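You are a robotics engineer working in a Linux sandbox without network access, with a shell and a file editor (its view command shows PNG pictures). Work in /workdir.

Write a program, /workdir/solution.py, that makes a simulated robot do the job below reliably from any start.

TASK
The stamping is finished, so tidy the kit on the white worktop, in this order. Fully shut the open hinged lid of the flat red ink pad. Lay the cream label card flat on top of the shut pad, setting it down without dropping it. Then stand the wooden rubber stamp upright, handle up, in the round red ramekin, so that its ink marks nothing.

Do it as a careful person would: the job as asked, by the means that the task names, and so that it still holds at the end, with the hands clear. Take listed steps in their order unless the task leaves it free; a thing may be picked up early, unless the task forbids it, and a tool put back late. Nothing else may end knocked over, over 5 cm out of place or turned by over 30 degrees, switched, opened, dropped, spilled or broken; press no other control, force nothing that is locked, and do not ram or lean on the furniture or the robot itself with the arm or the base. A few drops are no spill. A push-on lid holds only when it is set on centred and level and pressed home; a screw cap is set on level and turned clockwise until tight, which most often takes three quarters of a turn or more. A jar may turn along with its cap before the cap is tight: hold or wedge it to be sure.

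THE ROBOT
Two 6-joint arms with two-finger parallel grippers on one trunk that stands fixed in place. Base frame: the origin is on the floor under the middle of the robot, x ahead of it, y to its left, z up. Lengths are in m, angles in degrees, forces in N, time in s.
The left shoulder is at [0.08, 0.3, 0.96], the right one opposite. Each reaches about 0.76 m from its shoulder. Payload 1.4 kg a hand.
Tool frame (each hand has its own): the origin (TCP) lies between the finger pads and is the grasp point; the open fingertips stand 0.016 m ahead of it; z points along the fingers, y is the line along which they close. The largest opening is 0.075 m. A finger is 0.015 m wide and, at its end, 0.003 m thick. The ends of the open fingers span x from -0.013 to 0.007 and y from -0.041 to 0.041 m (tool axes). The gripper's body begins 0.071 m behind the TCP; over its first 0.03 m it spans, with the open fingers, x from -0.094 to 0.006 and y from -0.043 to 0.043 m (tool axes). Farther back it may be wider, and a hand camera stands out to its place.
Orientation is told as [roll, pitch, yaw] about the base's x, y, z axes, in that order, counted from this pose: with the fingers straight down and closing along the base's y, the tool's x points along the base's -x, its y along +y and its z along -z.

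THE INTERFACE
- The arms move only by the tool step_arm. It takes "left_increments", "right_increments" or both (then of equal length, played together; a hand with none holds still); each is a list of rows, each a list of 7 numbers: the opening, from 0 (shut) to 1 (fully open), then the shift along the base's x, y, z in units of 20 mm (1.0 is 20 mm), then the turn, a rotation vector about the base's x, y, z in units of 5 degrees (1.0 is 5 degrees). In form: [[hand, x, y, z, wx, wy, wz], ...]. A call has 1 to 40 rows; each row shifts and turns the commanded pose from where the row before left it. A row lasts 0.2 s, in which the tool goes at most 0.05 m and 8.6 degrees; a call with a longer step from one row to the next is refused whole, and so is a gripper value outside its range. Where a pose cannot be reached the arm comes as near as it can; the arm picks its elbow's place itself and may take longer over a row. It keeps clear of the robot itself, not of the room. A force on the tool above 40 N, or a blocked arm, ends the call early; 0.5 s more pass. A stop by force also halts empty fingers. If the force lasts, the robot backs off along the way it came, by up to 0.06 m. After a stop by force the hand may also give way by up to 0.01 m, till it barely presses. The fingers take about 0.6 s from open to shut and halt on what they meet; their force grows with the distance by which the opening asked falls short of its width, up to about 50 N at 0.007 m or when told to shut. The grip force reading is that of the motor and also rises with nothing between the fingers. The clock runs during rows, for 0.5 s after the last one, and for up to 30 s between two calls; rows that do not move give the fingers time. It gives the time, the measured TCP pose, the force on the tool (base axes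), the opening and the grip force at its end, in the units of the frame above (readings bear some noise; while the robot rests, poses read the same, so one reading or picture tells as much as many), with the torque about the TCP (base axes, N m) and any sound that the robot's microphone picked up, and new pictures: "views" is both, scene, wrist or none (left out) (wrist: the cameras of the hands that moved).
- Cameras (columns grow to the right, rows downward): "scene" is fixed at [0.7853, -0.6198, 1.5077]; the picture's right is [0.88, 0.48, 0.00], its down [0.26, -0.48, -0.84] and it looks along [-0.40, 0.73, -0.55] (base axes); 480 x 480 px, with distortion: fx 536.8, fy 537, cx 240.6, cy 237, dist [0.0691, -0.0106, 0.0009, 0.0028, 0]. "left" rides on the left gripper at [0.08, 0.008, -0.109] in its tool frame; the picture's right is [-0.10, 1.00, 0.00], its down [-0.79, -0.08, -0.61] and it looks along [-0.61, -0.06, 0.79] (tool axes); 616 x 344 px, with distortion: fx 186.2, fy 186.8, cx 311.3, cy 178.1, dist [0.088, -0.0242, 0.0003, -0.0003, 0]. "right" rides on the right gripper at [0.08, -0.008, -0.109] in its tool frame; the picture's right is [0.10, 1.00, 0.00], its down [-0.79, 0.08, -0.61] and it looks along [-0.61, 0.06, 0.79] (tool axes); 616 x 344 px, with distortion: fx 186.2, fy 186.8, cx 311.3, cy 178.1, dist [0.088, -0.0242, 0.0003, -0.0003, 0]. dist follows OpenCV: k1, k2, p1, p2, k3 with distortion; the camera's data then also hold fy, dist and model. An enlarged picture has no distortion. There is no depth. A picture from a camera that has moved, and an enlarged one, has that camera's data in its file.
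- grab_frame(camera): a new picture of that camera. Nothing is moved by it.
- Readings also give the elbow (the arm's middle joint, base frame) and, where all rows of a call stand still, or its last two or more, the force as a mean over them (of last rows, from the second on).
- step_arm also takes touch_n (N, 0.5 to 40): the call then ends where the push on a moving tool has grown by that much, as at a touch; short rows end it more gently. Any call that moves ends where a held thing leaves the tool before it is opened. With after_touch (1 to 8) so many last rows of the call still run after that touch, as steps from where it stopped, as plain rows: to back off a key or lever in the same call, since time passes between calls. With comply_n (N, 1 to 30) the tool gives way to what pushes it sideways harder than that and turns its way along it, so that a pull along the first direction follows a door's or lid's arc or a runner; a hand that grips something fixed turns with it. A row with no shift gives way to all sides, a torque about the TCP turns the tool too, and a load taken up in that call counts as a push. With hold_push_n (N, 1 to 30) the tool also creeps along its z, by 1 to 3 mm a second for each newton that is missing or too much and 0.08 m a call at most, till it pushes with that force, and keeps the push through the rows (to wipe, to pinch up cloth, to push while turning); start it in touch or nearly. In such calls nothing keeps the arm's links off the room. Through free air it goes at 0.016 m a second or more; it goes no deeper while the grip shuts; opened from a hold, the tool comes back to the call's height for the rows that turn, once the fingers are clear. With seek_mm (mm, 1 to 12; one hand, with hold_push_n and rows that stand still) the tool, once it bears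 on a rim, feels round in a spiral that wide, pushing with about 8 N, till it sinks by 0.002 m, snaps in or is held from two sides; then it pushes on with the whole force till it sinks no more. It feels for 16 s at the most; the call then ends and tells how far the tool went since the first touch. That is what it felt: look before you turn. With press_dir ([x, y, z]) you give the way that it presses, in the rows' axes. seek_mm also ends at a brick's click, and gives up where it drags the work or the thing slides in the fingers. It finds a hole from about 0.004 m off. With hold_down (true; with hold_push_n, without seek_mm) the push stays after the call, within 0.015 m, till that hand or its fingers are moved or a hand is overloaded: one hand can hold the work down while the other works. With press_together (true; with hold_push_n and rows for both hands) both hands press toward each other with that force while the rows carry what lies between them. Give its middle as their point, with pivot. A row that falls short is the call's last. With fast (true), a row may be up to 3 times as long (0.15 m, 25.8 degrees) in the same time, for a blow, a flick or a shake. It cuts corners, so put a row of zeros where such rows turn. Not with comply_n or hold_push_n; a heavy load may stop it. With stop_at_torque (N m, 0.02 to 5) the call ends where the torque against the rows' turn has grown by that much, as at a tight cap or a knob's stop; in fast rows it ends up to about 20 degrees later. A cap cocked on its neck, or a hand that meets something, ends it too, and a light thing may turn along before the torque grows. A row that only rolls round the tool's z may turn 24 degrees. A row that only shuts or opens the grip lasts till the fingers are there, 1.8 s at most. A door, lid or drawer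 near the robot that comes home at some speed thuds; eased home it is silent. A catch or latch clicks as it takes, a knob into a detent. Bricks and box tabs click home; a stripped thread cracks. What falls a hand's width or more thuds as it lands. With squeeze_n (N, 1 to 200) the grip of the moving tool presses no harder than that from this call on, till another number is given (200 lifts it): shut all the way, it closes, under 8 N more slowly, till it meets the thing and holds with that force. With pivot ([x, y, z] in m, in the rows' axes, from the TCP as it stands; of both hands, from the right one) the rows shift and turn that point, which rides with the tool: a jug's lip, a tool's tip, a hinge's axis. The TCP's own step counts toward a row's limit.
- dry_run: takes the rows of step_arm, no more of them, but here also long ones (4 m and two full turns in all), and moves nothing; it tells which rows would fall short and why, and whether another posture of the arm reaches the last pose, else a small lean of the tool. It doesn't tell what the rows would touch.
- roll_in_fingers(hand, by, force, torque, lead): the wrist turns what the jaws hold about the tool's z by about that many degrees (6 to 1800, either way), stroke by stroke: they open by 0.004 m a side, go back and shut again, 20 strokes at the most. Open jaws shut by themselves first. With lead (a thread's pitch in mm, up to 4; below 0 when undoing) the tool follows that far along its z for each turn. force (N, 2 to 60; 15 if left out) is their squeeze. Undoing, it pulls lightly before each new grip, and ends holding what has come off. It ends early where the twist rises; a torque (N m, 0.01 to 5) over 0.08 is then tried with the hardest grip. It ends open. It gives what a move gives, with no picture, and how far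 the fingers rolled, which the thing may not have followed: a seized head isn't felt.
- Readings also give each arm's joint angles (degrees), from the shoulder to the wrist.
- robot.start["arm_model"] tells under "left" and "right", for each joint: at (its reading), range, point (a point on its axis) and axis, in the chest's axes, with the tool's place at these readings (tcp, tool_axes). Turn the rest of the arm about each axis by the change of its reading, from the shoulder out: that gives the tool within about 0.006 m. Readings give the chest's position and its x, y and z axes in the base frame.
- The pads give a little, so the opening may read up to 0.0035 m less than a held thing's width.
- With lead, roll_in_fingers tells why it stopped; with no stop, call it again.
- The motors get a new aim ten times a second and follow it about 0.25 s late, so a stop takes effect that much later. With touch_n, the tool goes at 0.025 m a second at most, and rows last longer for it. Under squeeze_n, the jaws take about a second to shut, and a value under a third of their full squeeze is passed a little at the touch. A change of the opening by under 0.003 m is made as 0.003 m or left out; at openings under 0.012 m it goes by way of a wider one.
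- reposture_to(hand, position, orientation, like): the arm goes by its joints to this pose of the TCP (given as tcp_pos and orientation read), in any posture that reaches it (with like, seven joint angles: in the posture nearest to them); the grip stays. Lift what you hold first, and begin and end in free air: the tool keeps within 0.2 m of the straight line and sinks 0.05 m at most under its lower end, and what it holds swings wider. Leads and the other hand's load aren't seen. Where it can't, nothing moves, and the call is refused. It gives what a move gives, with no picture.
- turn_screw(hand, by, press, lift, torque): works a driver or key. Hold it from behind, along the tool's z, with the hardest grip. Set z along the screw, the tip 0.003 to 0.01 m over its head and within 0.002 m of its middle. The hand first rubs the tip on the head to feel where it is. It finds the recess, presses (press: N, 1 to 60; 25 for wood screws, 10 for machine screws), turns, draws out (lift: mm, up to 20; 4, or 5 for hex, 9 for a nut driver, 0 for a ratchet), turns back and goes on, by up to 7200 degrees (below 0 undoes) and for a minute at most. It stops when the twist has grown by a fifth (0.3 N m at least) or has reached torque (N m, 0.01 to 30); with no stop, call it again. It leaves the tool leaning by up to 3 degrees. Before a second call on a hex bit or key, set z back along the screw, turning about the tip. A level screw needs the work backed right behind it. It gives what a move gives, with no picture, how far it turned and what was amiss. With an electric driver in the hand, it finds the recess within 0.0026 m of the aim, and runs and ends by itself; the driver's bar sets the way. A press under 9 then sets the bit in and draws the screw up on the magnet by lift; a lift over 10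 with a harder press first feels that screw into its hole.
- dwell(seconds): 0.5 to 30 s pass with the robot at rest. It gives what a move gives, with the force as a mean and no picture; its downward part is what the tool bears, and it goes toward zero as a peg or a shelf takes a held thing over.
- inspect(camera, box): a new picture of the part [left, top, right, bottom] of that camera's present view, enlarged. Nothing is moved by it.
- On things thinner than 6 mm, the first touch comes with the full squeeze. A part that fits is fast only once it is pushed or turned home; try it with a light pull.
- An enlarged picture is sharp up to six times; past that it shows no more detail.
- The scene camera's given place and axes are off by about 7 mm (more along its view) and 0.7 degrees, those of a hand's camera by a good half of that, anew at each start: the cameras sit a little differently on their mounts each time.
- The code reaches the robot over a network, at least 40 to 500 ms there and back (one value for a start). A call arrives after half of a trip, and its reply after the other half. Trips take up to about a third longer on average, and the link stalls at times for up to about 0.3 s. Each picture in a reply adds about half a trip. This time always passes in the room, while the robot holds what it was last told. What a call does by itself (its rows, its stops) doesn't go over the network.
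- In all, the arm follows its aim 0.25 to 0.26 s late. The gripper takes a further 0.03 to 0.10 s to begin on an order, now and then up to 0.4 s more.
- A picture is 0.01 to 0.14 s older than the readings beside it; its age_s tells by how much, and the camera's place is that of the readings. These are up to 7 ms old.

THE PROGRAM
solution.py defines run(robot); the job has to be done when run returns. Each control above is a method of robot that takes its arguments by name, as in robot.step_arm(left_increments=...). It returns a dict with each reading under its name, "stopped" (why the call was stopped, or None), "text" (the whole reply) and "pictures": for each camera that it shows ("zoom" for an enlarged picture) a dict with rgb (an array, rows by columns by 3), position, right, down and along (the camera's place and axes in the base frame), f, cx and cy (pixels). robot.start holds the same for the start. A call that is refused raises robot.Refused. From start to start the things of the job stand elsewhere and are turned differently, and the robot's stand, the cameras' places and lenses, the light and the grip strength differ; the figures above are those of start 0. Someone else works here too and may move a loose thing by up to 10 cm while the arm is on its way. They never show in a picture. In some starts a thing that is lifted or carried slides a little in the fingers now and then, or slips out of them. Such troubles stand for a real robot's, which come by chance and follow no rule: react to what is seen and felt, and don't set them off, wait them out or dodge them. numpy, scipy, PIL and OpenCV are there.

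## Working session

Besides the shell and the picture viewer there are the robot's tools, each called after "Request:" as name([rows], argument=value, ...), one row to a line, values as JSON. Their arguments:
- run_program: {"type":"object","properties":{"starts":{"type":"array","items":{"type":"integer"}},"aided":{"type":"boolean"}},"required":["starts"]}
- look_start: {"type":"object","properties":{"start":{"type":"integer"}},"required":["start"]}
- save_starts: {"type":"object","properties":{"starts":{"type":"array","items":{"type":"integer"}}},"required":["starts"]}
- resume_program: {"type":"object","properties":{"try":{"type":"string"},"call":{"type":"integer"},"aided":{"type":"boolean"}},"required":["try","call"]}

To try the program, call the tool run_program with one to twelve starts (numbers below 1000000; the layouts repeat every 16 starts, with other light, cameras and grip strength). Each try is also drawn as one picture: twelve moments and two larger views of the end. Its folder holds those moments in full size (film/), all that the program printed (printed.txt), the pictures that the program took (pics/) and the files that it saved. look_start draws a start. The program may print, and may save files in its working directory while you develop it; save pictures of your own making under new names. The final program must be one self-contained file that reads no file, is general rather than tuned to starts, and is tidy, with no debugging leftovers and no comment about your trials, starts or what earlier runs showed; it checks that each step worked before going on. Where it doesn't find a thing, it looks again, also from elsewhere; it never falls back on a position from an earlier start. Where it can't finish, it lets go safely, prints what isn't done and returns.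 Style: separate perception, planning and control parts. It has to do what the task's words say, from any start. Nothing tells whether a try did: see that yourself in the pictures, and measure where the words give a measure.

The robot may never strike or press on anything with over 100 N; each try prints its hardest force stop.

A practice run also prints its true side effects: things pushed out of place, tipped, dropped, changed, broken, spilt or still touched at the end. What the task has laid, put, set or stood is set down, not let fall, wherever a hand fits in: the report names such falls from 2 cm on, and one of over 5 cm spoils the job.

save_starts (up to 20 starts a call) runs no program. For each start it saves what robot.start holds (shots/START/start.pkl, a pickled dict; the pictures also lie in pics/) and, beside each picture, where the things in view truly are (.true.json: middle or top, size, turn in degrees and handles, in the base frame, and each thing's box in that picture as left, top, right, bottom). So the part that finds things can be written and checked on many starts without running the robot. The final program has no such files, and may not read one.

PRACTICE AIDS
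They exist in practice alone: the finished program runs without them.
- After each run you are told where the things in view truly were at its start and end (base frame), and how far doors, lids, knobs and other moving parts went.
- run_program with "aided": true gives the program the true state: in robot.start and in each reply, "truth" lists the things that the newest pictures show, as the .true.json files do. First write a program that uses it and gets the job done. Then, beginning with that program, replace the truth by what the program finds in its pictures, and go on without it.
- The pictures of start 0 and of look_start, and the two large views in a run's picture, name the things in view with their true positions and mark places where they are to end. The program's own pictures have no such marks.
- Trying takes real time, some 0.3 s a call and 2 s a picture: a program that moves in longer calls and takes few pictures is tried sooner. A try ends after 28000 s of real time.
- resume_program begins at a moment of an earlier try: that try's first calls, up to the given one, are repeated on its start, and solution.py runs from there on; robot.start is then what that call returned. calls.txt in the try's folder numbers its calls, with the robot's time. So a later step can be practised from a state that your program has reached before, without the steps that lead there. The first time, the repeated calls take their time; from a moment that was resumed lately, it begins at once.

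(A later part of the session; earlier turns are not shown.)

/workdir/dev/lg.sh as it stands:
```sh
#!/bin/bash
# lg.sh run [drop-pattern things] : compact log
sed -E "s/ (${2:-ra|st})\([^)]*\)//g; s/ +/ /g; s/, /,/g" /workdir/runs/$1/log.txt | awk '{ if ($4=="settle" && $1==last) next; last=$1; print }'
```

```bash
cd /workdir/dev && ./lg.sh 013_start9 'pa|ca' | sed -n '/grasp_stamp/,$p' | sed -E 's/ lid[-0-9.]+//; s/ e3[0-9]+//' | cut -c1-130 | head -78
```

```text
== grasp_stamp 100
 v101 sc saw prsce want moved E ra(468,307,-0,y5,t0) st(415,190,-0,y-2,t0)
 v102 ri saw prsc- want moved E ra(468,307,-0,y5,t0) st(415,190,-0,y-2,t0)
 103 165s l travel tip[383,201,97] err[0.6,0.5,4.3] w75.0 T ra(467,304,0,y-135,t0) st(414,187,0,y179,t0)
 v104 le saw prs-- want s moved E ra(468,307,0,y5,t0) st(414,190,-0,y-2,t0)
 105 168s l glide tip[416,189,48] err[-0.6,-0.4,-6.2] w75.0 T ra(467,304,0,y-135,t0) st(414,187,0,y179,t0)
 107 170s l settle tip[417,189,55] err[0.3,-0.5,1.0] w75.0 T ra(467,304,0,y-135,t0) st(414,187,0,y179,t0)
 v108 le saw prs-- want s moved E ra(468,306,0,y5,t0) st(414,190,-0,y-2,t0)
 109 173s l glide tip[423,187,42] err[-1.7,0.3,-4.1] w75.0 T ra(467,304,0,y-135,t0) st(414,187,0,y179,t0)
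 112 176s l settle tip[425,186,45] err[-0.4,-0.7,-0.5] w75.0 T ra(467,304,0,y-135,t0) st(414,187,0,y179,t0)
 113 177s l grip tip[425,187,45] err[-0.2,0.2,-0.6] w39.9 T ra(467,304,0,y-135,t0) st(414,187,0,y179,t0)
 114 179s l grip tip[425,187,45] err[-0.3,0.1,-0.6] w30.0 T ra(467,304,0,y-135,t0) st(414,186,0,y179,t1)
== put_stamp 114
 115 182s l glide tip[424,186,113] err[-0.3,-0.5,-0.5] w30.0 T ra(467,304,0,y-135,t0) st(414,186,68,y179,t1)
 116 185s l glide tip[477,304,109] err[-1.2,-2.3,-4.4] w30.0 T ra(467,304,0,y-135,t0) st(466,300,63,y-163,t1)
 v117 le saw prsc- want r moved E ra(467,307,0,y5,t0) st(464,302,65,y16,t0)
 118 187s l glide tip[478,307,102] err[-1.5,0.6,-2.3] w30.0 T ra(467,304,0,y-135,t0) st(467,305,56,y-163,t2)
 120 189s l settle tip[480,307,106] err[0.8,0.7,1.4] w30.0 T ra(467,304,0,y-135,t0) st(470,305,61,y-163,t1)
 v121 le saw prsc- want sr moved E ra(467,307,0,y5,t0) st(469,308,61,y17,t1)
 122 191s l glide tip[479,308,94] err[0.4,1.4,-1.6] w30.0 T ra(467,304,0,y-135,t0) st(468,305,48,y-163,t2)
 123 192s l settle tip[479,306,95] err[0.5,-0.2,-1.0] w30.0 T ra(467,304,0,y-135,t0) st(468,305,49,y-163,t2)
 v124 le saw prsc- want sr moved E ra(467,307,0,y5,t0) st(467,308,50,y17,t1)
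 125 194s l glide tip[477,307,74] err[-1.7,0.5,-1.0] w30.0 T ra(467,304,0,y-135,t0) st(466,304,28,y-163,t2)
 126 195s l settle tip[479,306,74] err[0.6,0.1,-0.7] w30.0 T ra(467,304,0,y-135,t0) st(468,304,28,y-163,t1)
 v127 le saw prsc- want sr moved E ra(467,307,0,y5,t0) st(474,307,28,y15,t4)
 128 197s l glide tip[470,308,79] err[1.2,0.6,2.7] w30.0 T ra(467,304,0,y-135,t0) st(459,304,31,y-163,t4)
 129 198s l settle tip[469,307,77] err[0.8,-0.1,0.2] w30.0 T ra(467,304,0,y-135,t0) st(459,304,29,y-163,t4)
 v130 le saw prsc- want sr moved E ra(467,307,-0,y5,t0) st(476,307,29,y12,t5)
 131 201s l glide tip[459,307,81] err[2.8,0.1,4.2] w30.0 T ra(460,304,0,y-135,t0) st(449,304,29,y-163,t10)
 132 202s l settle tip[456,307,77] err[0.0,-0.2,0.3] w30.0 T ra(456,303,0,y-135,t0) st(446,303,26,y-163,t10)
 v133 le saw prsc- want sr moved r E ra(455,306,0,y5,t0) st(466,308,32,y8,t9)
 134 204s l glide tip[439,308,64] err[0.8,0.6,4.1] w30.0 T ra(445,301,0,y-136,t0) st(431,304,7,y-161,t19)
 139 210s l settle tip[440,307,63] err[1.9,-0.1,3.2] w30.0 T ra(445,301,0,y-136,t0) st(433,304,7,y-162,t19)
 v140 le saw pr--- want sr moved r E ra(446,304,0,y4,t0) st(458,306,21,y8,t1)
 v141 sc saw -r--e want sr moved r E ra(446,303,0,y3,t0) st(458,305,21,y8,t1)
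 v142 ri saw pr-c- want sr moved rc E ra(446,303,0,y6,t0) st(458,305,21,y8,t1)
 143 214s l glide tip[430,304,64] err[1.0,0.5,4.7] w30.0 T ra(436,300,0,y-137,t0) st(422,303,7,y-162,t20)
 148 219s l settle tip[431,303,63] err[2.2,-0.2,3.8] w30.0 T ra(436,299,0,y-137,t0) st(423,301,7,y-162,t19)
 v149 le saw pr--- want sr moved rc E ra(436,301,0,y5,t0) st(449,303,21,y8,t1)
 v150 sc saw pr-ce want sr moved rc E ra(436,301,0,y3,t0) st(449,303,21,y8,t1)
 v151 ri saw pr-c- want sr moved rc E ra(436,301,0,y6,t0) st(449,303,21,y8,t1)
 152 222s l glide tip[422,302,65] err[2.8,1.1,4.8] w30.0 T ra(428,298,0,y-137,t0) st(415,301,7,y-162,t19)
 157 228s l settle tip[423,302,64] err[3.3,0.2,4.3] w30.0 T ra(428,298,0,y-138,t0) st(415,300,7,y-162,t19)
 v158 le saw pr--- want sr moved rc E ra(428,299,0,y3,t0) st(440,301,21,y8,t1)
 v159 sc saw pr-ce want sr moved rc E ra(429,299,0,y3,t0) st(440,301,21,y8,t1)
 v160 ri saw pr-c- want sr moved rc E ra(428,299,0,y3,t0) st(440,301,21,y8,t1)
 161 232s l brush tip[420,301,65] err[7.6,1.2,15.1] w30.0 T ra(427,298,0,y-138,t0) st(413,300,7,y-162,t21)
 162 234s l grip tip[412,300,52] err[0.6,0.4,2.0] w55.2 T ra(427,299,0,y-139,t0) st(425,300,8,y-166,t0)
 163 236s l glide tip[351,301,79] err[-7.7,-2.8,-12.7] w55.2 T ra(413,304,0,y-127,t0) st(411,304,8,y-155,t0)
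 v164 le saw prsc- want sr moved r E ra(414,306,0,y0,t0) st(423,305,9,y7,t6)
 v165 sc saw prs-e want sr moved r E ra(414,305,0,y3,t0) st(412,305,8,y26,t1)
 v166 ri saw prsc- want sr moved r E ra(414,305,0,y4,t0) st(412,305,8,y27,t1)
 v168 le saw prsc- want sr moved E ra(414,305,0,y3,t0) st(412,305,8,y27,t1)
 v169 sc saw -rs-e want sr moved E ra(414,305,0,y4,t0) st(412,305,8,y27,t1)
 v170 ri saw prsc- want sr moved E ra(414,305,0,y4,t0) st(412,305,8,y27,t1)
== review 170
 171 245s l travel tip[324,310,254] err[2.4,1.2,-4.3] w75.0 T ra(413,304,0,y-127,t0) st(411,304,8,y-155,t0)
 v172 sc saw prsce want moved E ra(414,305,0,y4,t0) st(412,305,8,y27,t1)
 v173 ri saw prsc- want moved E ra(414,305,0,y4,t0) st(412,305,8,y27,t1)
 v174 le saw p-sc- want pc moved E ra(414,305,0,y4,t0) st(412,305,8,y27,t1)
 v175 le saw prsc- want sr moved E ra(414,305,0,y4,t0) st(412,305,8,y26,t0)
 176 249s l travel tip[323,309,257] err[1.7,0.7,-1.8] w75.0 T ra(413,304,0,y-127,t0) st(411,304,8,y-155,t0)
```

```bash
cd /workdir && wc -l src/*.py && cat src/00_head.py src/10_geometry.py src/20_shapes.py
```

```text
   22 src/00_head.py
  157 src/10_geometry.py
  133 src/20_shapes.py
  227 src/22_view.py
  197 src/24_belief.py
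  155 src/26_eyes.py
  471 src/30_planning.py
  149 src/40_control.py
  410 src/50_job.py
 1921 total
"""Shut the ink pad, lay the label card on it and stand the rubber stamp in the ramekin.

Perception fits the outlines of simple solids to the pictures and fuses the fits in one Kalman
filter, which also learns how far the hands and cameras are from where they are read. Planning
picks arm, posture and way by reach and clearance. Control plays poses on the soft arms and
corrects them by the readings. The job does the three steps and looks at the result of each.

Poses are 4 x 4 matrices. Places are in the worktop frame: the base frame's axes, with z counted
from the worktop. Lengths are in m and angles in degrees; a twist is a small pose change as a
rotation vector in degrees followed by a shift in mm.
"""
from collections import Counter
from contextlib import suppress
from dataclasses import dataclass
from functools import lru_cache
from itertools import product

import cv2
import numpy as np
from scipy.linalg import block_diag
from scipy.spatial.transform import Rotation

# ======================================================================================
# Geometry and kinematics
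# ======================================================================================

SIDES = ("left", "right")
AHEAD, LEFT, UP = np.eye(3)
FINGERS_DOWN = np.diag([-1.0, 1.0, -1.0])
FULL_OPENING = 0.075
TIP = np.array([0.0, 0.0, 0.016])


def rotation(vector):
    return cv2.Rodrigues(np.radians(np.asarray(vector, float)))[0]


def rotation_vector(matrix):
    return Rotation.from_matrix(matrix).as_rotvec(degrees=True)


def frame(axes=np.eye(3), origin=(0.0, 0.0, 0.0)):
    pose = np.eye(4)
    pose[:3, :3], pose[:3, 3] = axes, origin
    return pose


def inverse(pose):
    return frame(pose[:3, :3].T, -pose[:3, :3].T @ pose[:3, 3])


def apply(pose, points):
    return np.asarray(points, float) @ pose[:3, :3].T + pose[:3, 3]


def shifted(pose, shift):
    return frame(pose[:3, :3], pose[:3, 3] + shift)


def twist(values):
    return frame(rotation(values[:3]), values[3:6] / 1000)


def untwist(pose):
    return np.r_[rotation_vector(pose[:3, :3]), pose[:3, 3] * 1000]


def gap_between(a, b):
    """Distance and angle between two poses."""
    change = untwist(inverse(a) @ b)
    return np.linalg.norm(change[3:]) / 1000, np.linalg.norm(change[:3])


def standing(origin, yaw):
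    return frame(rotation(UP * yaw), origin)


def bearing(vector):
    return np.degrees(np.arctan2(vector[1], vector[0]))


def heading(yaw):
    return rotation(UP * yaw)[:, 0]


def yaw_of(pose):
    return bearing(pose[:3, 0])


def tilt_of(pose):
    return np.degrees(np.arccos(np.clip(pose[2, 2], -1, 1)))


def righting(pose):
    """The least turn that brings a pose's z axis upright."""
    axis = np.cross(pose[:3, 2], UP)
    return rotation(axis / max(np.linalg.norm(axis), 1e-9) * tilt_of(pose))


def wrapped(angle, period=360):
    return (angle + period / 2) % period - period / 2


def tool_axes(azimuth, lean, roll=0):
    """Fingers leaning from straight down toward an azimuth, then rolled about themselves."""
    return rotation(UP * azimuth) @ rotation(-LEFT * lean) @ rotation(UP * roll) @ FINGERS_DOWN


def box(low, high, bevel=0.0):
    """Corner points of a box whose edges are rounded by the bevel."""
    signs = np.array(list(product((-1, 1), repeat=3)))
    middle, half = np.add(low, high) / 2, np.subtract(high, low) / 2
    if not bevel:
        return middle + signs * half
    ways = [np.array(way) / np.linalg.norm(way) for way in product((0, 1), repeat=3) if any(way)]
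    return np.vstack([middle + signs * (half - bevel + bevel * way) for way in ways])


def lathe(*profile, count=36):
    """Points of a body of revolution about z, from (radius, height) pairs."""
    turn = np.linspace(0, 2 * np.pi, count, endpoint=False)
    return np.vstack([np.c_[r * np.cos(turn), r * np.sin(turn), np.full(count, z)]
                      for r, z in profile])


class Kinematics:
    """One arm in the base frame: a turret, three parallel pitch joints, a swing and a roll."""

    def __init__(self, model, chest):
        used = [0, 1, 3, 4, 5, 6]
        points, axes = np.array(model["point"])[used] + chest, np.array(model["axis"])[used]
        tool = frame(np.array(model["tool_axes"]).T, np.array(model["tcp"]) + chest)
        wrist = points[4] + axes[4] * ((points[5] - points[4]) @ axes[4])
        self.foot = np.r_[points[0][:2], points[1][2]]
        self.offset = np.linalg.norm(points[1] - self.foot)
        self.lengths = np.linalg.norm(np.diff([*points[1:4], wrist], axis=0), axis=1)
        self.wrist_in_tool = apply(inverse(tool), wrist)
        senses = np.sign([axes[0][2], 1, 1, 1, -axes[4] @ tool[:3, 0], -axes[5] @ tool[:3, 2]])
        travel = np.array(model["range"])[used] - np.array(model["at"])[used, None]
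        ends = self.joints(tool)[:, None] + senses[:, None] * travel
        self.low, self.high = ends.min(1), ends.max(1)
        self.low[2] = max(self.low[2], 12)

    def joints(self, pose):
        """Joint angles that reach the pose, with a straight elbow where it lies too far."""
        wrist = apply(pose, self.wrist_in_tool) - self.foot
        turret = np.arctan2(wrist[1], wrist[0])
        axes = rotation(-UP * np.degrees(turret)) @ pose[:3, :3]
        pitch = np.arctan2(axes[0, 2], axes[2, 2]) % (2 * np.pi)
        swing = np.arcsin(np.clip(axes[1, 2], -1, 1))
        roll = np.arctan2(-axes[1, 0], axes[1, 1])
        upper, fore, last = self.lengths
        out = np.hypot(wrist[0], wrist[1]) - self.offset - last * np.sin(pitch)
        rise = wrist[2] - last * np.cos(pitch)
        bend = np.arccos(np.clip((out**2 + rise**2 - upper**2 - fore**2) / (2 * upper * fore), -1, 1))
        shoulder = np.arctan2(out, rise) - np.arctan2(fore * np.sin(bend), upper + fore * np.cos(bend))
        return np.degrees([turret, shoulder, bend, pitch - shoulder - bend, swing, roll])

    def chain(self, joints):
        """The tool's pose, and a point and the direction of each joint's axis."""
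        axes = rotation(UP * joints[0])
        points, ways = [self.foot, self.foot + axes[:, 0] * self.offset], [UP]
        for angle, length in zip(joints[1:4], self.lengths):
            axes = axes @ rotation(LEFT * angle)
            points.append(points[-1] + axes[:, 2] * length)
            ways.append(axes[:, 1])
        ways.append(-axes[:, 0])
        axes = axes @ rotation(-AHEAD * joints[4]) @ rotation(-UP * joints[5])
        tool = frame(axes, points[-1] - axes @ self.wrist_in_tool)
        return tool, np.array(points + points[-1:]), np.array(ways + [-axes[:, 2]])

    def pose(self, joints):
        return self.chain(joints)[0]

    def margin(self, joints):
        """Degrees left to the nearest joint limit."""
        return min((joints - self.low).min(), (self.high - joints).min())


# ======================================================================================
# Perception: what the things look like
# ======================================================================================

PAD_HALF = np.array([0.055, 0.0375])
PAD_HEIGHT = 0.018
HINGE = np.array([0.0, 0.0353, 0.009])
LID_LENGTH, LID_THICKNESS = 0.073, 0.009
CARD_HALF = np.array([0.0425, 0.0275])
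RAMEKIN_RADIUS, RAMEKIN_HEIGHT, RAMEKIN_FLOOR = 0.0455, 0.0465, 0.008
STAMP_HALF = np.array([0.031, 0.016])
KNOB_HEIGHT, KNOB_RADIUS = 0.061, 0.016


def lid_frame(angle):
    return frame(rotation(-AHEAD * angle), HINGE)


@dataclass
class Outline:
    """Points along a thing's silhouette in one picture."""
    points: np.ndarray
    on_lid: np.ndarray
    pixels: np.ndarray
    normals: np.ndarray

    def where(self, keep):
        return Outline(self.points[keep], self.on_lid[keep], self.pixels[keep], self.normals[keep])

    def joined(self, other):
        return Outline(*(np.concatenate(pair) for pair in zip(vars(self).values(), vars(other).values())))


class Silhouette:
    """The picture of one convex solid."""

    def __init__(self, view, pose, corners, on_lid=False):
        pixels = view.project(apply(pose, corners))
        order = cv2.convexHull(pixels.astype(np.float32), returnPoints=False)[:, 0]
        self.corners, self.pixels, self.on_lid = corners[order], pixels[order], on_lid
        sides = np.roll(self.pixels, -1, axis=0) - self.pixels
        self.lengths = np.linalg.norm(sides, axis=1) + 1e-9
        self.normals = sides[:, ::-1] * [1, -1] / self.lengths[:, None]

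    def covers(self, pixels, margin=0):
        return (pixels @ self.normals.T - (self.pixels * self.normals).sum(1)).max(1) < margin

    def outline(self, view, pose):
        ends = np.cumsum(self.lengths)
        count = int(np.clip(ends[-1] / 3, 10, 70))
        along = (np.arange(count) + 0.5) * ends[-1] / count
        side = np.searchsorted(ends, along)
        share = ((ends[side] - along) / self.lengths[side])[:, None]
        points = self.corners[side] * share + np.roll(self.corners, -1, axis=0)[side] * (1 - share)
        return Outline(points, np.full(count, self.on_lid), view.project(apply(pose, points)),
                       self.normals[side])


@dataclass
class Shape:
    """A thing of one colour made of convex solids, in a frame at the middle of its foot."""
    colour: str
    solids: list
    period: float = 360
    lid: np.ndarray = None
    hole: np.ndarray = None
    trusted: object = None
    covered_by: tuple = ("dark",)
    lost_against: tuple = ()

    def silhouettes(self, view, pose, angle):
        solids = [(solid, False) for solid in self.solids]
        if self.lid is not None:
            solids.append((apply(lid_frame(angle), self.lid), True))
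        return [Silhouette(view, pose, solid, on_lid) for solid, on_lid in solids
                if apply(pose, solid)[:, 2].min() > 0.02]

    def outline(self, view, pose, angle):
        """Where the thing's colour should end, given its pose in the camera's frame."""
        whole = Outline(np.zeros((0, 3)), np.zeros(0, bool), np.zeros((0, 2)), np.zeros((0, 2)))
        parts = self.silhouettes(view, pose, angle)
        least_gap = 2 + 3 * view.pixels_per_mm(pose[None, :3, 3])
        for part in parts:
            line = part.outline(view, pose)
            for other, gap in product(parts, (0.1, least_gap)):
                if other is not part:
                    line = line.where(~other.covers(line.pixels + gap * line.normals))
            whole = whole.joined(line)
        if self.hole is not None and parts:
            hole = Silhouette(view, pose, self.hole)
            rim = hole.outline(view, pose)
            rim.normals = -rim.normals
            whole = whole.where(~hole.covers(whole.pixels - 3 * whole.normals))
            walled = np.any([part.covers(rim.pixels - 3 * rim.normals) for part in parts], axis=0)
            whole = whole.joined(rim.where(walled))
        return whole.where(self.trusted(whole.points)) if self.trusted else whole


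def finger_end(sense):
    face = [(-0.0058, 0.0169), (-0.0179, 0.0036), (-0.0281, -0.012), (0.006, -0.012), (0.0055, 0.0169)]
    back = [(0.0055, 0.0405, 0.0169), (0.006, 0.0452, -0.012)]
    return np.array([(x, FULL_OPENING / 2, z) for x, z in face] + back) * [1, sense, 1]


SHAPES = {
    "pad": Shape(
        "red",
        [box((-0.0543, -0.0371, 0), (0.0543, 0.0336, 0.0094), 0.0012),
         box((-0.05, -0.032, 0.005), (0.05, 0.032, 0.013))],
        lid=box((-0.0545, -LID_LENGTH, 0), (0.0545, -0.0012, 0.0087), 0.0012),
        covered_by=("dark", "cream")),
    "ramekin": Shape(
        "red",
        [lathe((0.0408, 0), (0.0425, 0.003), (0.0439, 0.037)),
         lathe((RAMEKIN_RADIUS, 0.037), (RAMEKIN_RADIUS, 0.0445), (0.044, RAMEKIN_HEIGHT))],
        period=1, hole=lathe((0.0415, RAMEKIN_HEIGHT))),
    "stamp": Shape(
        "wood",
        [box((-0.0307, -0.0149, 0.0039), (0.0307, 0.0149, 0.0162), 0.002),
         lathe((0.0086, 0.0162), (0.0073, 0.0352), count=16),
         lathe((0.0073, 0.0352), (0.0142, 0.053), (0.0158, KNOB_HEIGHT), (0.0148, 0.067),
               (0.0097, 0.073), (0.0002, 0.077), count=20)],
        period=180, trusted=lambda points: (points[:, 2] > 0.013) | (abs(points[:, 0]) > 0.028),
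        lost_against=("wood",)),
    "card": Shape("cream", [box((*-CARD_HALF, 0), (*CARD_HALF, 0.001))], period=180, lost_against=("cream",)),
    "edge": Shape("bright", [box((0, y, 0), (0.03, y + 0.06, 0)) for y in np.arange(-0.12, 0.36, 0.06)],
                  trusted=lambda points: points[:, 0] < 1e-6, covered_by=()),
    "fingers": Shape("dark", [finger_end(1), finger_end(-1)],
                     trusted=lambda points: points[:, 2] > -0.008, covered_by=()),
}
THINGS = ("pad", "ramekin", "stamp", "card")
```

```bash
cd /workdir && cat src/22_view.py src/24_belief.py
```

```text
# ======================================================================================
# Perception: pictures
# ======================================================================================

NOMINAL_WORKTOP = 0.91
EDGE_BLEED = 0.3  # pixels by which the white ground eats into a thing's outline
SEARCH_AREA = np.mgrid[0.30:0.76:0.004, -0.24:0.60:0.004, 0:1].reshape(3, -1).T


def ramp(values, zero, one):
    return np.clip((values - zero) / (one - zero), 0, 1)


def sample(image, pixels, outside=0.0):
    flat = pixels.reshape(len(pixels), -1, 2).astype(np.float32)
    if not flat.size:
        return np.zeros(pixels.shape[:-1] + image.shape[2:])
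    values = cv2.remap(image, flat, None, cv2.INTER_LINEAR, borderValue=outside)
    return values.reshape(pixels.shape[:-1] + image.shape[2:])


def camera_pose(picture):
    u, _, v = np.linalg.svd(np.c_[picture["right"], picture["down"], picture["along"]])
    return frame(u @ v, picture["position"])


class View:
    """One picture, rid of its distortion, balanced to the white worktop and sorted by colour."""

    def __init__(self, camera, picture):
        self.camera, self.given = camera, camera_pose(picture)
        self.focal = np.array([picture["f"], picture.get("fy", picture["f"])])
        self.centre = np.array([picture["cx"], picture["cy"]])
        self.size = picture["rgb"].shape[1::-1]
        rgb, self.blank = self._undistorted(picture)
        self._sort_colours(cv2.GaussianBlur(rgb, (0, 0), 0.6) / self._white(rgb))

    def _undistorted(self, picture):
        lens = np.r_[np.c_[np.diag(self.focal), self.centre], [[0, 0, 1]]]
        source = cv2.initUndistortRectifyMap(lens, np.array(picture.get("dist", np.zeros(5))), None, lens,
                                             self.size, cv2.CV_32FC2)[0]
        rgb = cv2.remap(picture["rgb"], source, None, cv2.INTER_CUBIC).astype(np.float32)
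        return rgb, (~self.shows(source)).astype(np.float32)

    def _white(self, rgb):
        area = SEARCH_AREA[(abs(SEARCH_AREA[:, :2] - (0.55, 0.15)) < (0.16, 0.22)).all(1)]
        pixels = self.pixels_of(self.given, area + UP * NOMINAL_WORKTOP)
        pixels = pixels[self.shows(pixels)].astype(int)
        colours = rgb[pixels[:, 1], pixels[:, 0]] if len(pixels) > 100 else rgb.reshape(-1, 3)[::37]
        brightness = colours.min(1)
        return np.maximum(np.median(colours[brightness >= np.median(brightness)], axis=0), 1)

    def _sort_colours(self, image):
        r, g, b = cv2.split(image)
        red, yellow = np.log((r + 0.04) / (g + 0.04)), np.log((g + 0.04) / (b + 0.04))
        self.chroma, self.light = np.dstack([r - g, g - b]), image.min(2)
        paint = (ramp(red, 0.25, 0.6) * ramp(yellow, -0.22, -0.12)
                 * ramp(yellow - 0.35 * red, 0.15, 0.05) * ramp(r, 0.1, 0.18))
        shade = ramp(image.max(2), 0.5, 0.3) * ramp(red, 0.4, 0.25)
        self.colours = {
            "red": cv2.morphologyEx(paint, cv2.MORPH_CLOSE, np.ones((5, 5))),
            "sheen": ramp(red, 0.1, 0.16) * ramp(red, 0.5, 0.4) * ramp(abs(yellow), 0.1, 0.06),
            "wood": ramp(red, 0.1, 0.22) * ramp(red, 0.8, 0.6) * ramp(yellow, 0.15, 0.3) * ramp(r, 0.15, 0.25),
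            "cream": ramp(yellow, 0.02, 0.10) * ramp(yellow, 0.34, 0.24) * ramp(red, 0.22, 0.14) * ramp(g, 0.35, 0.5),
            "pink": ramp(red, 0.2, 0.3) * ramp(yellow, -0.12, -0.2) * ramp(g, 0.2, 0.3),
            "dark": cv2.morphologyEx(shade, cv2.MORPH_OPEN, np.ones((5, 5))),
            "bright": 4 * np.log(self.light + 0.04),
        }

    def project(self, points):
        return points[..., :2] / np.maximum(points[..., 2:], 1e-3) * self.focal + self.centre

    def pixels_of(self, camera, points):
        return self.project(apply(inverse(camera), points))

    def shows(self, pixels):
        return ((pixels >= 1) & (pixels <= np.subtract(self.size, 2))).all(-1)

    def pixels_per_mm(self, points):
        return self.focal[0] / max(np.median(points[:, 2]), 0.03) / 1000

    def hides(self, shape, line):
        """Which outline points lie beyond the picture or behind something else."""
        inner, outer = line.pixels - 2.5 * line.normals, line.pixels + 2.5 * line.normals
        covers = [sample(self.blank, inner, 1), sample(self.blank, outer, 1)]
        if shape.colour != "dark":
            covers += [sample(self.colours[other], inner) for other in self.colours
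                       if other not in (shape.colour, "bright")]
        covers += [sample(self.colours[other], outer) for other in shape.covered_by + shape.lost_against]
        return np.max(covers, axis=0) > 0.6

    def edges(self, shape, line, reach):
        """How far out along its normal each outline point finds the colour's end, and whether it does."""
        def across(image, steps, outside=0.0):
            return sample(image, line.pixels[:, None] + steps[..., None] * line.normals[:, None], outside)

        def windows(values):
            return np.lib.stride_tricks.sliding_window_view(values, 7, axis=1)

        steps = np.arange(-reach - 3, reach + 4)
        fall = windows(across(self.colours[shape.colour], steps)) @ np.array([1, 1, 1, 0, -1, -1, -1]) / 3
        fall *= windows(across(self.blank, steps, 1)).max(2) < 0.5
        for other in shape.covered_by:
            fall *= windows(across(self.colours[other], steps)).max(2) < 0.6
        best = (np.minimum(fall, 1 + fall / 20) * (1 - 0.4 * (steps[3:-3] / reach) ** 2)).argmax(1)
        shift = steps[3:-3][best].astype(float)
        signal = self.light[..., None] if shape.colour in ("dark", "bright") else self.chroma
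        fine = np.arange(-3, 3.1, 0.5)
        for _ in range(2):
            profile = across(signal, shift[:, None] + fine)
            profile = profile - profile[:, -2:].mean(1, keepdims=True)
            contrast = profile[:, :2].mean(1, keepdims=True)
            share = np.clip((profile * contrast).sum(2) / ((contrast**2).sum(2) + 1e-9), 0, 1)
            shift += np.clip((share[:, 1:] + share[:, :-1]).sum(1) / 4 - 3, -1.5, 1.5)
        return shift + EDGE_BLEED, fall[np.arange(len(best)), best] > 0.35


# ======================================================================================
# Perception: fitting a shape to a picture
# ======================================================================================

@dataclass
class Fit:
    """A shape laid on a picture, with what the picture says of a further change to it.

    The change is a twist, a turn of the lid and a swelling of the outline in mm; `rows` times
    the change should equal `wanted`, up to unit noise.
    """
    pose: np.ndarray
    angle: float
    rows: np.ndarray
    wanted: np.ndarray
    swelling: float
    agreement: float
    coverage: float


def outline_slopes(view, pose, line, scale):
    """Pixels that each outline point moves outward per unit of change (see Fit)."""
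    points = apply(pose, line.points)
    sideways = line.normals * view.focal / points[:, 2:]
    pull = np.c_[sideways, -(sideways * points[:, :2]).sum(1) / points[:, 2]] @ pose[:3, :3]
    lid = -np.cross(line.points - HINGE, pull)[:, 0] * line.on_lid
    return np.c_[np.radians(np.cross(line.points, pull)), pull / 1000, np.radians(lid), np.full(len(lid), scale)]


def fit_shape(view, shape, pose, angle, spread, screens=()):
    """Pull a shape onto its edges from a pose in the camera's frame, known with the covariance `spread`."""
    line = shape.outline(view, pose, angle)
    if view.shows(line.pixels).sum() < 8:
        return None
    scale = view.pixels_per_mm(apply(pose, line.points[view.shows(line.pixels)]))
    noise = np.hypot(0.4, 0.35 * scale)
    stiffness = np.linalg.inv(block_diag(spread, (noise / scale) ** 2))
    change = np.zeros(8)
    for reach_mm in (10, 10, 6, 4, 2.5, 2):
        reach = int(max(3, reach_mm * scale))
        now, lid = pose @ twist(change), angle + change[6]
        line = shape.outline(view, now, lid)
        screened = np.any([screen.covers(line.pixels, margin=3) for screen in screens], axis=0)
        shift, found = view.edges(shape, line, reach)
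        found &= ~screened
        if found.sum() < 8:
            return None
        slopes = outline_slopes(view, now, line, scale)
        wanted, step = shift - scale * change[7], np.zeros(8)
        for softness in (reach / 2, reach / 4, reach / 8):
            left_over = (wanted - slopes @ step) / max(softness, 1.5 * noise)
            weights = found / (1 + left_over**2) / noise**2 * min(1, 30 / found.sum())
            step = np.linalg.solve(slopes.T * weights @ slopes + stiffness,
                                   slopes.T * weights @ wanted - stiffness @ change)
        change += step
    agreeing = found & (abs(wanted - slopes @ step) < 2.5 * noise)
    expected = agreeing | ~(screened | view.hides(shape, line))
    reduced = np.linalg.qr(np.c_[slopes, shift] * np.sqrt(weights * agreeing)[:, None], mode="r")[:8]
    return Fit(now, lid, reduced[:, :8], reduced[:, 8], noise / scale,
               agreeing.sum() / max(expected.sum(), 1), agreeing.mean())


def likely_places(view, camera, shape, postures, area):
    """The best few guesses (pose, lid angle) for a shape in any posture and yaw over the area."""
    colour = view.colours[shape.colour]
    area = area[view.shows(view.pixels_of(camera, area))]
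    if not len(area):
        return []
    distance = cv2.distanceTransform((colour < 0.5).astype(np.uint8), cv2.DIST_L2, 3)
    points = apply(inverse(camera), area + UP * 0.01)
    area = area[sample(distance, view.project(points), 1e3) * points[:, 2] / view.focal[0] < 0.02]
    cells, cell_of = np.unique(np.floor(area[:, :2] / 0.08), axis=0, return_inverse=True)
    guesses = []
    for cell in range(len(cells)):
        places = area[cell_of.ravel() == cell]
        middle = places.mean(0)
        offsets = (places - middle) @ camera[:3, :3]
        depth = max(2.0, 4 * view.pixels_per_mm(apply(inverse(camera), places)))
        best = (0.2, None, None)
        for (posture, angle), yaw in product(postures, np.arange(0, shape.period, 12)):
            pose = inverse(camera) @ standing(middle, yaw) @ posture
            line = shape.outline(view, pose, angle)
            line = line.where(slice(None, None, len(line.points) // 40 + 1))
            if len(line.points) < 8:
                continue
            pixels = view.project(apply(pose, line.points) + offsets[:, None])
            scores = sum(sample(colour, pixels - k * line.normals) - sample(colour, pixels + k * line.normals)
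                         for k in (depth / 2, depth)).mean(1) / 2
            if scores.max() > best[0]:
                best = (scores.max(), standing(places[scores.argmax()], yaw) @ posture, angle)
        if best[1] is not None:
            guesses.append(best)
    return [guess[1:] for guess in sorted(guesses, key=lambda guess: -guess[0])[:4]]


def likely_edge(view, camera):
    """Where the worktop ends toward the robot: the first steady fall of brightness from within."""
    xs = np.arange(0.48, 0.24, -0.002)
    points = np.stack(np.meshgrid(xs, np.arange(-0.05, 0.35, 0.01), [0.0], indexing="ij"), -1)[:, :, 0]
    pixels = view.pixels_of(camera, points)
    light = np.where(view.shows(pixels), sample(view.colours["bright"], pixels), np.nan)
    fall = light[:-8] - light[8:]
    share = (fall > 0.5).sum(1) / np.maximum(np.isfinite(fall).sum(1), 12)
    steady = np.flatnonzero(share > 0.6)
    if not len(steady):
        return []
    first = steady[steady < steady[0] + 8]
    return [(standing((xs[4:-4][first].mean(), 0, 0), 0), 0.0)]


# ======================================================================================
# Perception: one filter for the things, the cameras and the hands
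# ======================================================================================

AT_REST = np.array([0.15, 0.15, 20, 30, 30, 0.3, 10])
IN_HAND = np.array([5, 5, 5, 4, 4, 4, 10])
ASKEW = np.array([8, 8, 20, 15, 15, 6, 10])
FIT_FLOOR = np.array([0.3, 0.3, 0.3, 0.3, 0.3, 0.3, 0.7])
FIT_SLACK = np.array([1, 1, 4, 4, 4, 1, 3])
HAND_DRIFT = np.array([0.4, 0.4, 0.4, 1.5, 1.5, 1.5])
SURPRISE = 30


@dataclass
class Thing:
    """A thing's rough pose, on the worktop or in the hand that holds it; the filter holds the rest."""
    pose: np.ndarray
    angle: float = 0.0
    holder: str = None
    askew: bool = False


def read_pose(reply, side):
    axes = Rotation.from_euler("xyz", reply[side + "_orientation"], degrees=True).as_matrix()
    return frame(axes @ FINGERS_DOWN, reply[side + "_tcp_pos"])


class Belief:
    """An iterated Kalman filter over the errors of the cameras, the hands and the things' poses."""

    def __init__(self, start):
        chest = np.array(start["chest position"])
        self.arms = {side: Kinematics(start["arm_model"][side], chest) for side in SIDES}
        self.readings = {side: read_pose(start, side) for side in SIDES}
        self.mounts = {side: inverse(self.readings[side]) @ camera_pose(start["pictures"][side]) for side in SIDES}
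        self.things, self.slots, self.pink_votes = {}, {}, np.zeros(len(SEARCH_AREA))
        self.state, self.covariance = np.zeros(0), np.zeros((0, 0))
        self._renew("worktop", [8])
        self._renew("scene", [0.5, 0.5, 0.5, 5, 5, 8])
        for side in SIDES:
            self._renew(side + " joints", [0.5, 0.5, 0.5, 0.5, 0.5, 0.7, 0.7])
            self._renew(side + " tool", [3, 3, 3, 4, 4, 4])
            self._renew(side + " drift", HAND_DRIFT)
            self._renew(side + " mount", [0.25, 0.25, 0.25, 2.4, 2.4, 4.5])

    def _renew(self, name, deviations):
        """Start a block of the state afresh, unrelated to the others."""
        if name not in self.slots:
            self.slots[name] = np.arange(len(deviations)) + len(self.state)
            self.state = np.r_[self.state, np.zeros(len(deviations))]
            self.covariance = block_diag(self.covariance, np.eye(len(deviations)))
        slot = self.slots[name]
        self.state[slot] = self.covariance[slot] = self.covariance[:, slot] = 0
        self.covariance[slot, slot] = np.square(deviations)

    def _block(self, name, state):
        return (self.state if state is None else state)[self.slots[name]]

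    # ---- where things are

    def _lowered(self, pose, state=None):
        return shifted(pose, -UP * (NOMINAL_WORKTOP + self._block("worktop", state)[0] / 1000))

    def hand(self, side, reading=None, state=None):
        """Where the tool truly is when it is read at a pose (now, if none is given)."""
        arm, errors = self.arms[side], self._block(side + " joints", state)
        reading = self.readings[side] if reading is None else reading
        joints = arm.joints(reading)
        stretch = np.linalg.norm(reading[:2, 3] - arm.foot[:2]) / 0.5
        bent = joints + np.r_[errors[:5], 0] + np.r_[0, errors[5:], 0, 0, 0] * stretch
        pose = arm.pose(bent) @ inverse(arm.pose(joints)) @ reading
        slack = self._block(side + " tool", state) + self._block(side + " drift", state)
        return self._lowered(pose @ twist(slack), state)

    def reading_for(self, side, pose):
        """The reading at which the tool truly is at a pose."""
        reading = shifted(pose, UP * NOMINAL_WORKTOP)
        for _ in range(2):
            reading = reading @ inverse(self.hand(side, reading)) @ pose
        return reading

    def camera(self, name, given, state=None):
        if name == "scene":
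            return self._lowered(given @ twist(self._block("scene", state)), state)
        hand = self.hand(name, given @ inverse(self.mounts[name]), state)
        return hand @ self.mounts[name] @ twist(self._block(name + " mount", state))

    def pose(self, name, state=None):
        thing = self.things[name]
        pose = thing.pose @ twist(self._block(name, state))
        return self.hand(thing.holder, state=state) @ pose if thing.holder else pose

    def place(self, name):
        return self.pose(name)[:3, 3]

    def angle(self, name, state=None):
        return self.things[name].angle + self._block(name, state)[6]

    def holder(self, name):
        return self.things[name].holder if name in self.things else None

    def grip(self, name):
        """A held thing's pose in the tool's frame."""
        return self.things[name].pose @ twist(self._block(name, None))

    # ---- what happens between pictures

    def moved_to(self, side, reading):
        """Take a new reading; what was learnt of the hand's drift fades with the way gone."""
        distance, turn = gap_between(self.readings[side], reading)
        kept, slot = np.exp(-distance / 0.3 - turn / 60), self.slots[side + " drift"]
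        self.state[slot] *= kept
        self.covariance[slot] *= kept
        self.covariance[:, slot] *= kept
        self.covariance[slot, slot] += (1 - kept**2) * HAND_DRIFT**2
        self.readings[side] = reading

    def expect(self, name, pose, angle=0.0, holder=None, askew=False):
        """Forget what was known of a thing and expect it near a pose; a lid at 0 degrees is latched."""
        self.things[name] = Thing(inverse(self.hand(holder)) @ pose if holder else pose, angle, holder, askew)
        deviations = IN_HAND if holder else ASKEW if askew else AT_REST
        self._renew(name, deviations if angle else np.r_[deviations[:6], 0.1])

    def expect_fingers(self, side):
        self.things["fingers"] = Thing(np.eye(4), holder=side)
        self._renew("fingers", np.full(7, 0.2))

    def unsettle(self, name):
        """A thing has been touched: it is no longer known to be just where it was."""
        thing = self.things[name]
        self.expect(name, self.pose(name), thing.angle and self.angle(name), thing.holder, thing.askew)

    # ---- what pictures tell

    def _change(self, view, name, pose, angle, state):
        """The twist and lid turn from a pose in the camera's frame to the one that the state implies."""
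        seen = inverse(self.camera(view.camera, view.given, state)) @ self.pose(name, state)
        return np.r_[untwist(inverse(pose) @ seen), self.angle(name, state) - angle]

    def _slopes(self, view, name, pose, angle, state):
        owners = {view.camera, self.things[name].holder, name, "worktop"}
        change, slopes = self._change(view, name, pose, angle, state), np.zeros((7, len(state)))
        for block, slot in self.slots.items():
            if block in owners or block.split()[0] in owners:
                for index in slot:
                    nudged = state + 0.01 * (np.arange(len(state)) == index)
                    slopes[:, index] = (self._change(view, name, pose, angle, nudged) - change) / 0.01
        return change, slopes

    def forecast(self, view, name):
        """A thing's pose in the camera's frame, its lid angle and their covariance."""
        pose, angle = inverse(self.camera(view.camera, view.given)) @ self.pose(name), self.angle(name)
        slopes = self._slopes(view, name, pose, angle, self.state)[1]
        return pose, angle, slopes @ self.covariance @ slopes.T + np.diag(FIT_SLACK**2)

    def _evidence(self, view, name, fit, state):
        change, slopes = self._slopes(view, name, fit.pose, fit.angle, state)
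        rows = fit.rows[:, :7]
        noise = np.eye(8) + fit.rows * np.r_[FIT_FLOOR, fit.swelling] ** 2 @ fit.rows.T
        return fit.wanted - rows @ (change + slopes @ (self.state - state)), rows @ slopes, noise

    def _stacked(self, evidence):
        errors, slopes, noises = zip(*evidence)
        slopes = np.vstack(slopes)
        return np.concatenate(errors), slopes, slopes @ self.covariance @ slopes.T + block_diag(*noises)

    def _surprise(self, evidence):
        if not evidence:
            return 0.0
        errors, _, spread = self._stacked(evidence)
        return errors @ np.linalg.solve(spread, errors)

    def misfits(self, view, fits):
        """The things whose fits contradict what is known, given the other fits in the picture."""
        evidence = {name: self._evidence(view, name, fit, self.state) for name, fit in fits.items()}
        odd = []
        while evidence:
            rest = {name: self._surprise([e for other, e in evidence.items() if other != name]) for name in evidence}
            worst = min(rest, key=rest.get)
            if self._surprise(list(evidence.values())) - rest[worst] < SURPRISE:
                break
            odd.append(worst)
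            del evidence[worst]
        return odd

    def learn(self, view, fits):
        if not fits:
            return
        state = self.state
        for _ in range(2):
            errors, slopes, spread = self._stacked([self._evidence(view, *item, state) for item in fits.items()])
            gain = np.linalg.solve(spread, slopes @ self.covariance).T
            state = self.state + gain @ errors
        self.state = state
        self.covariance = self.covariance - gain @ spread @ gain.T
```

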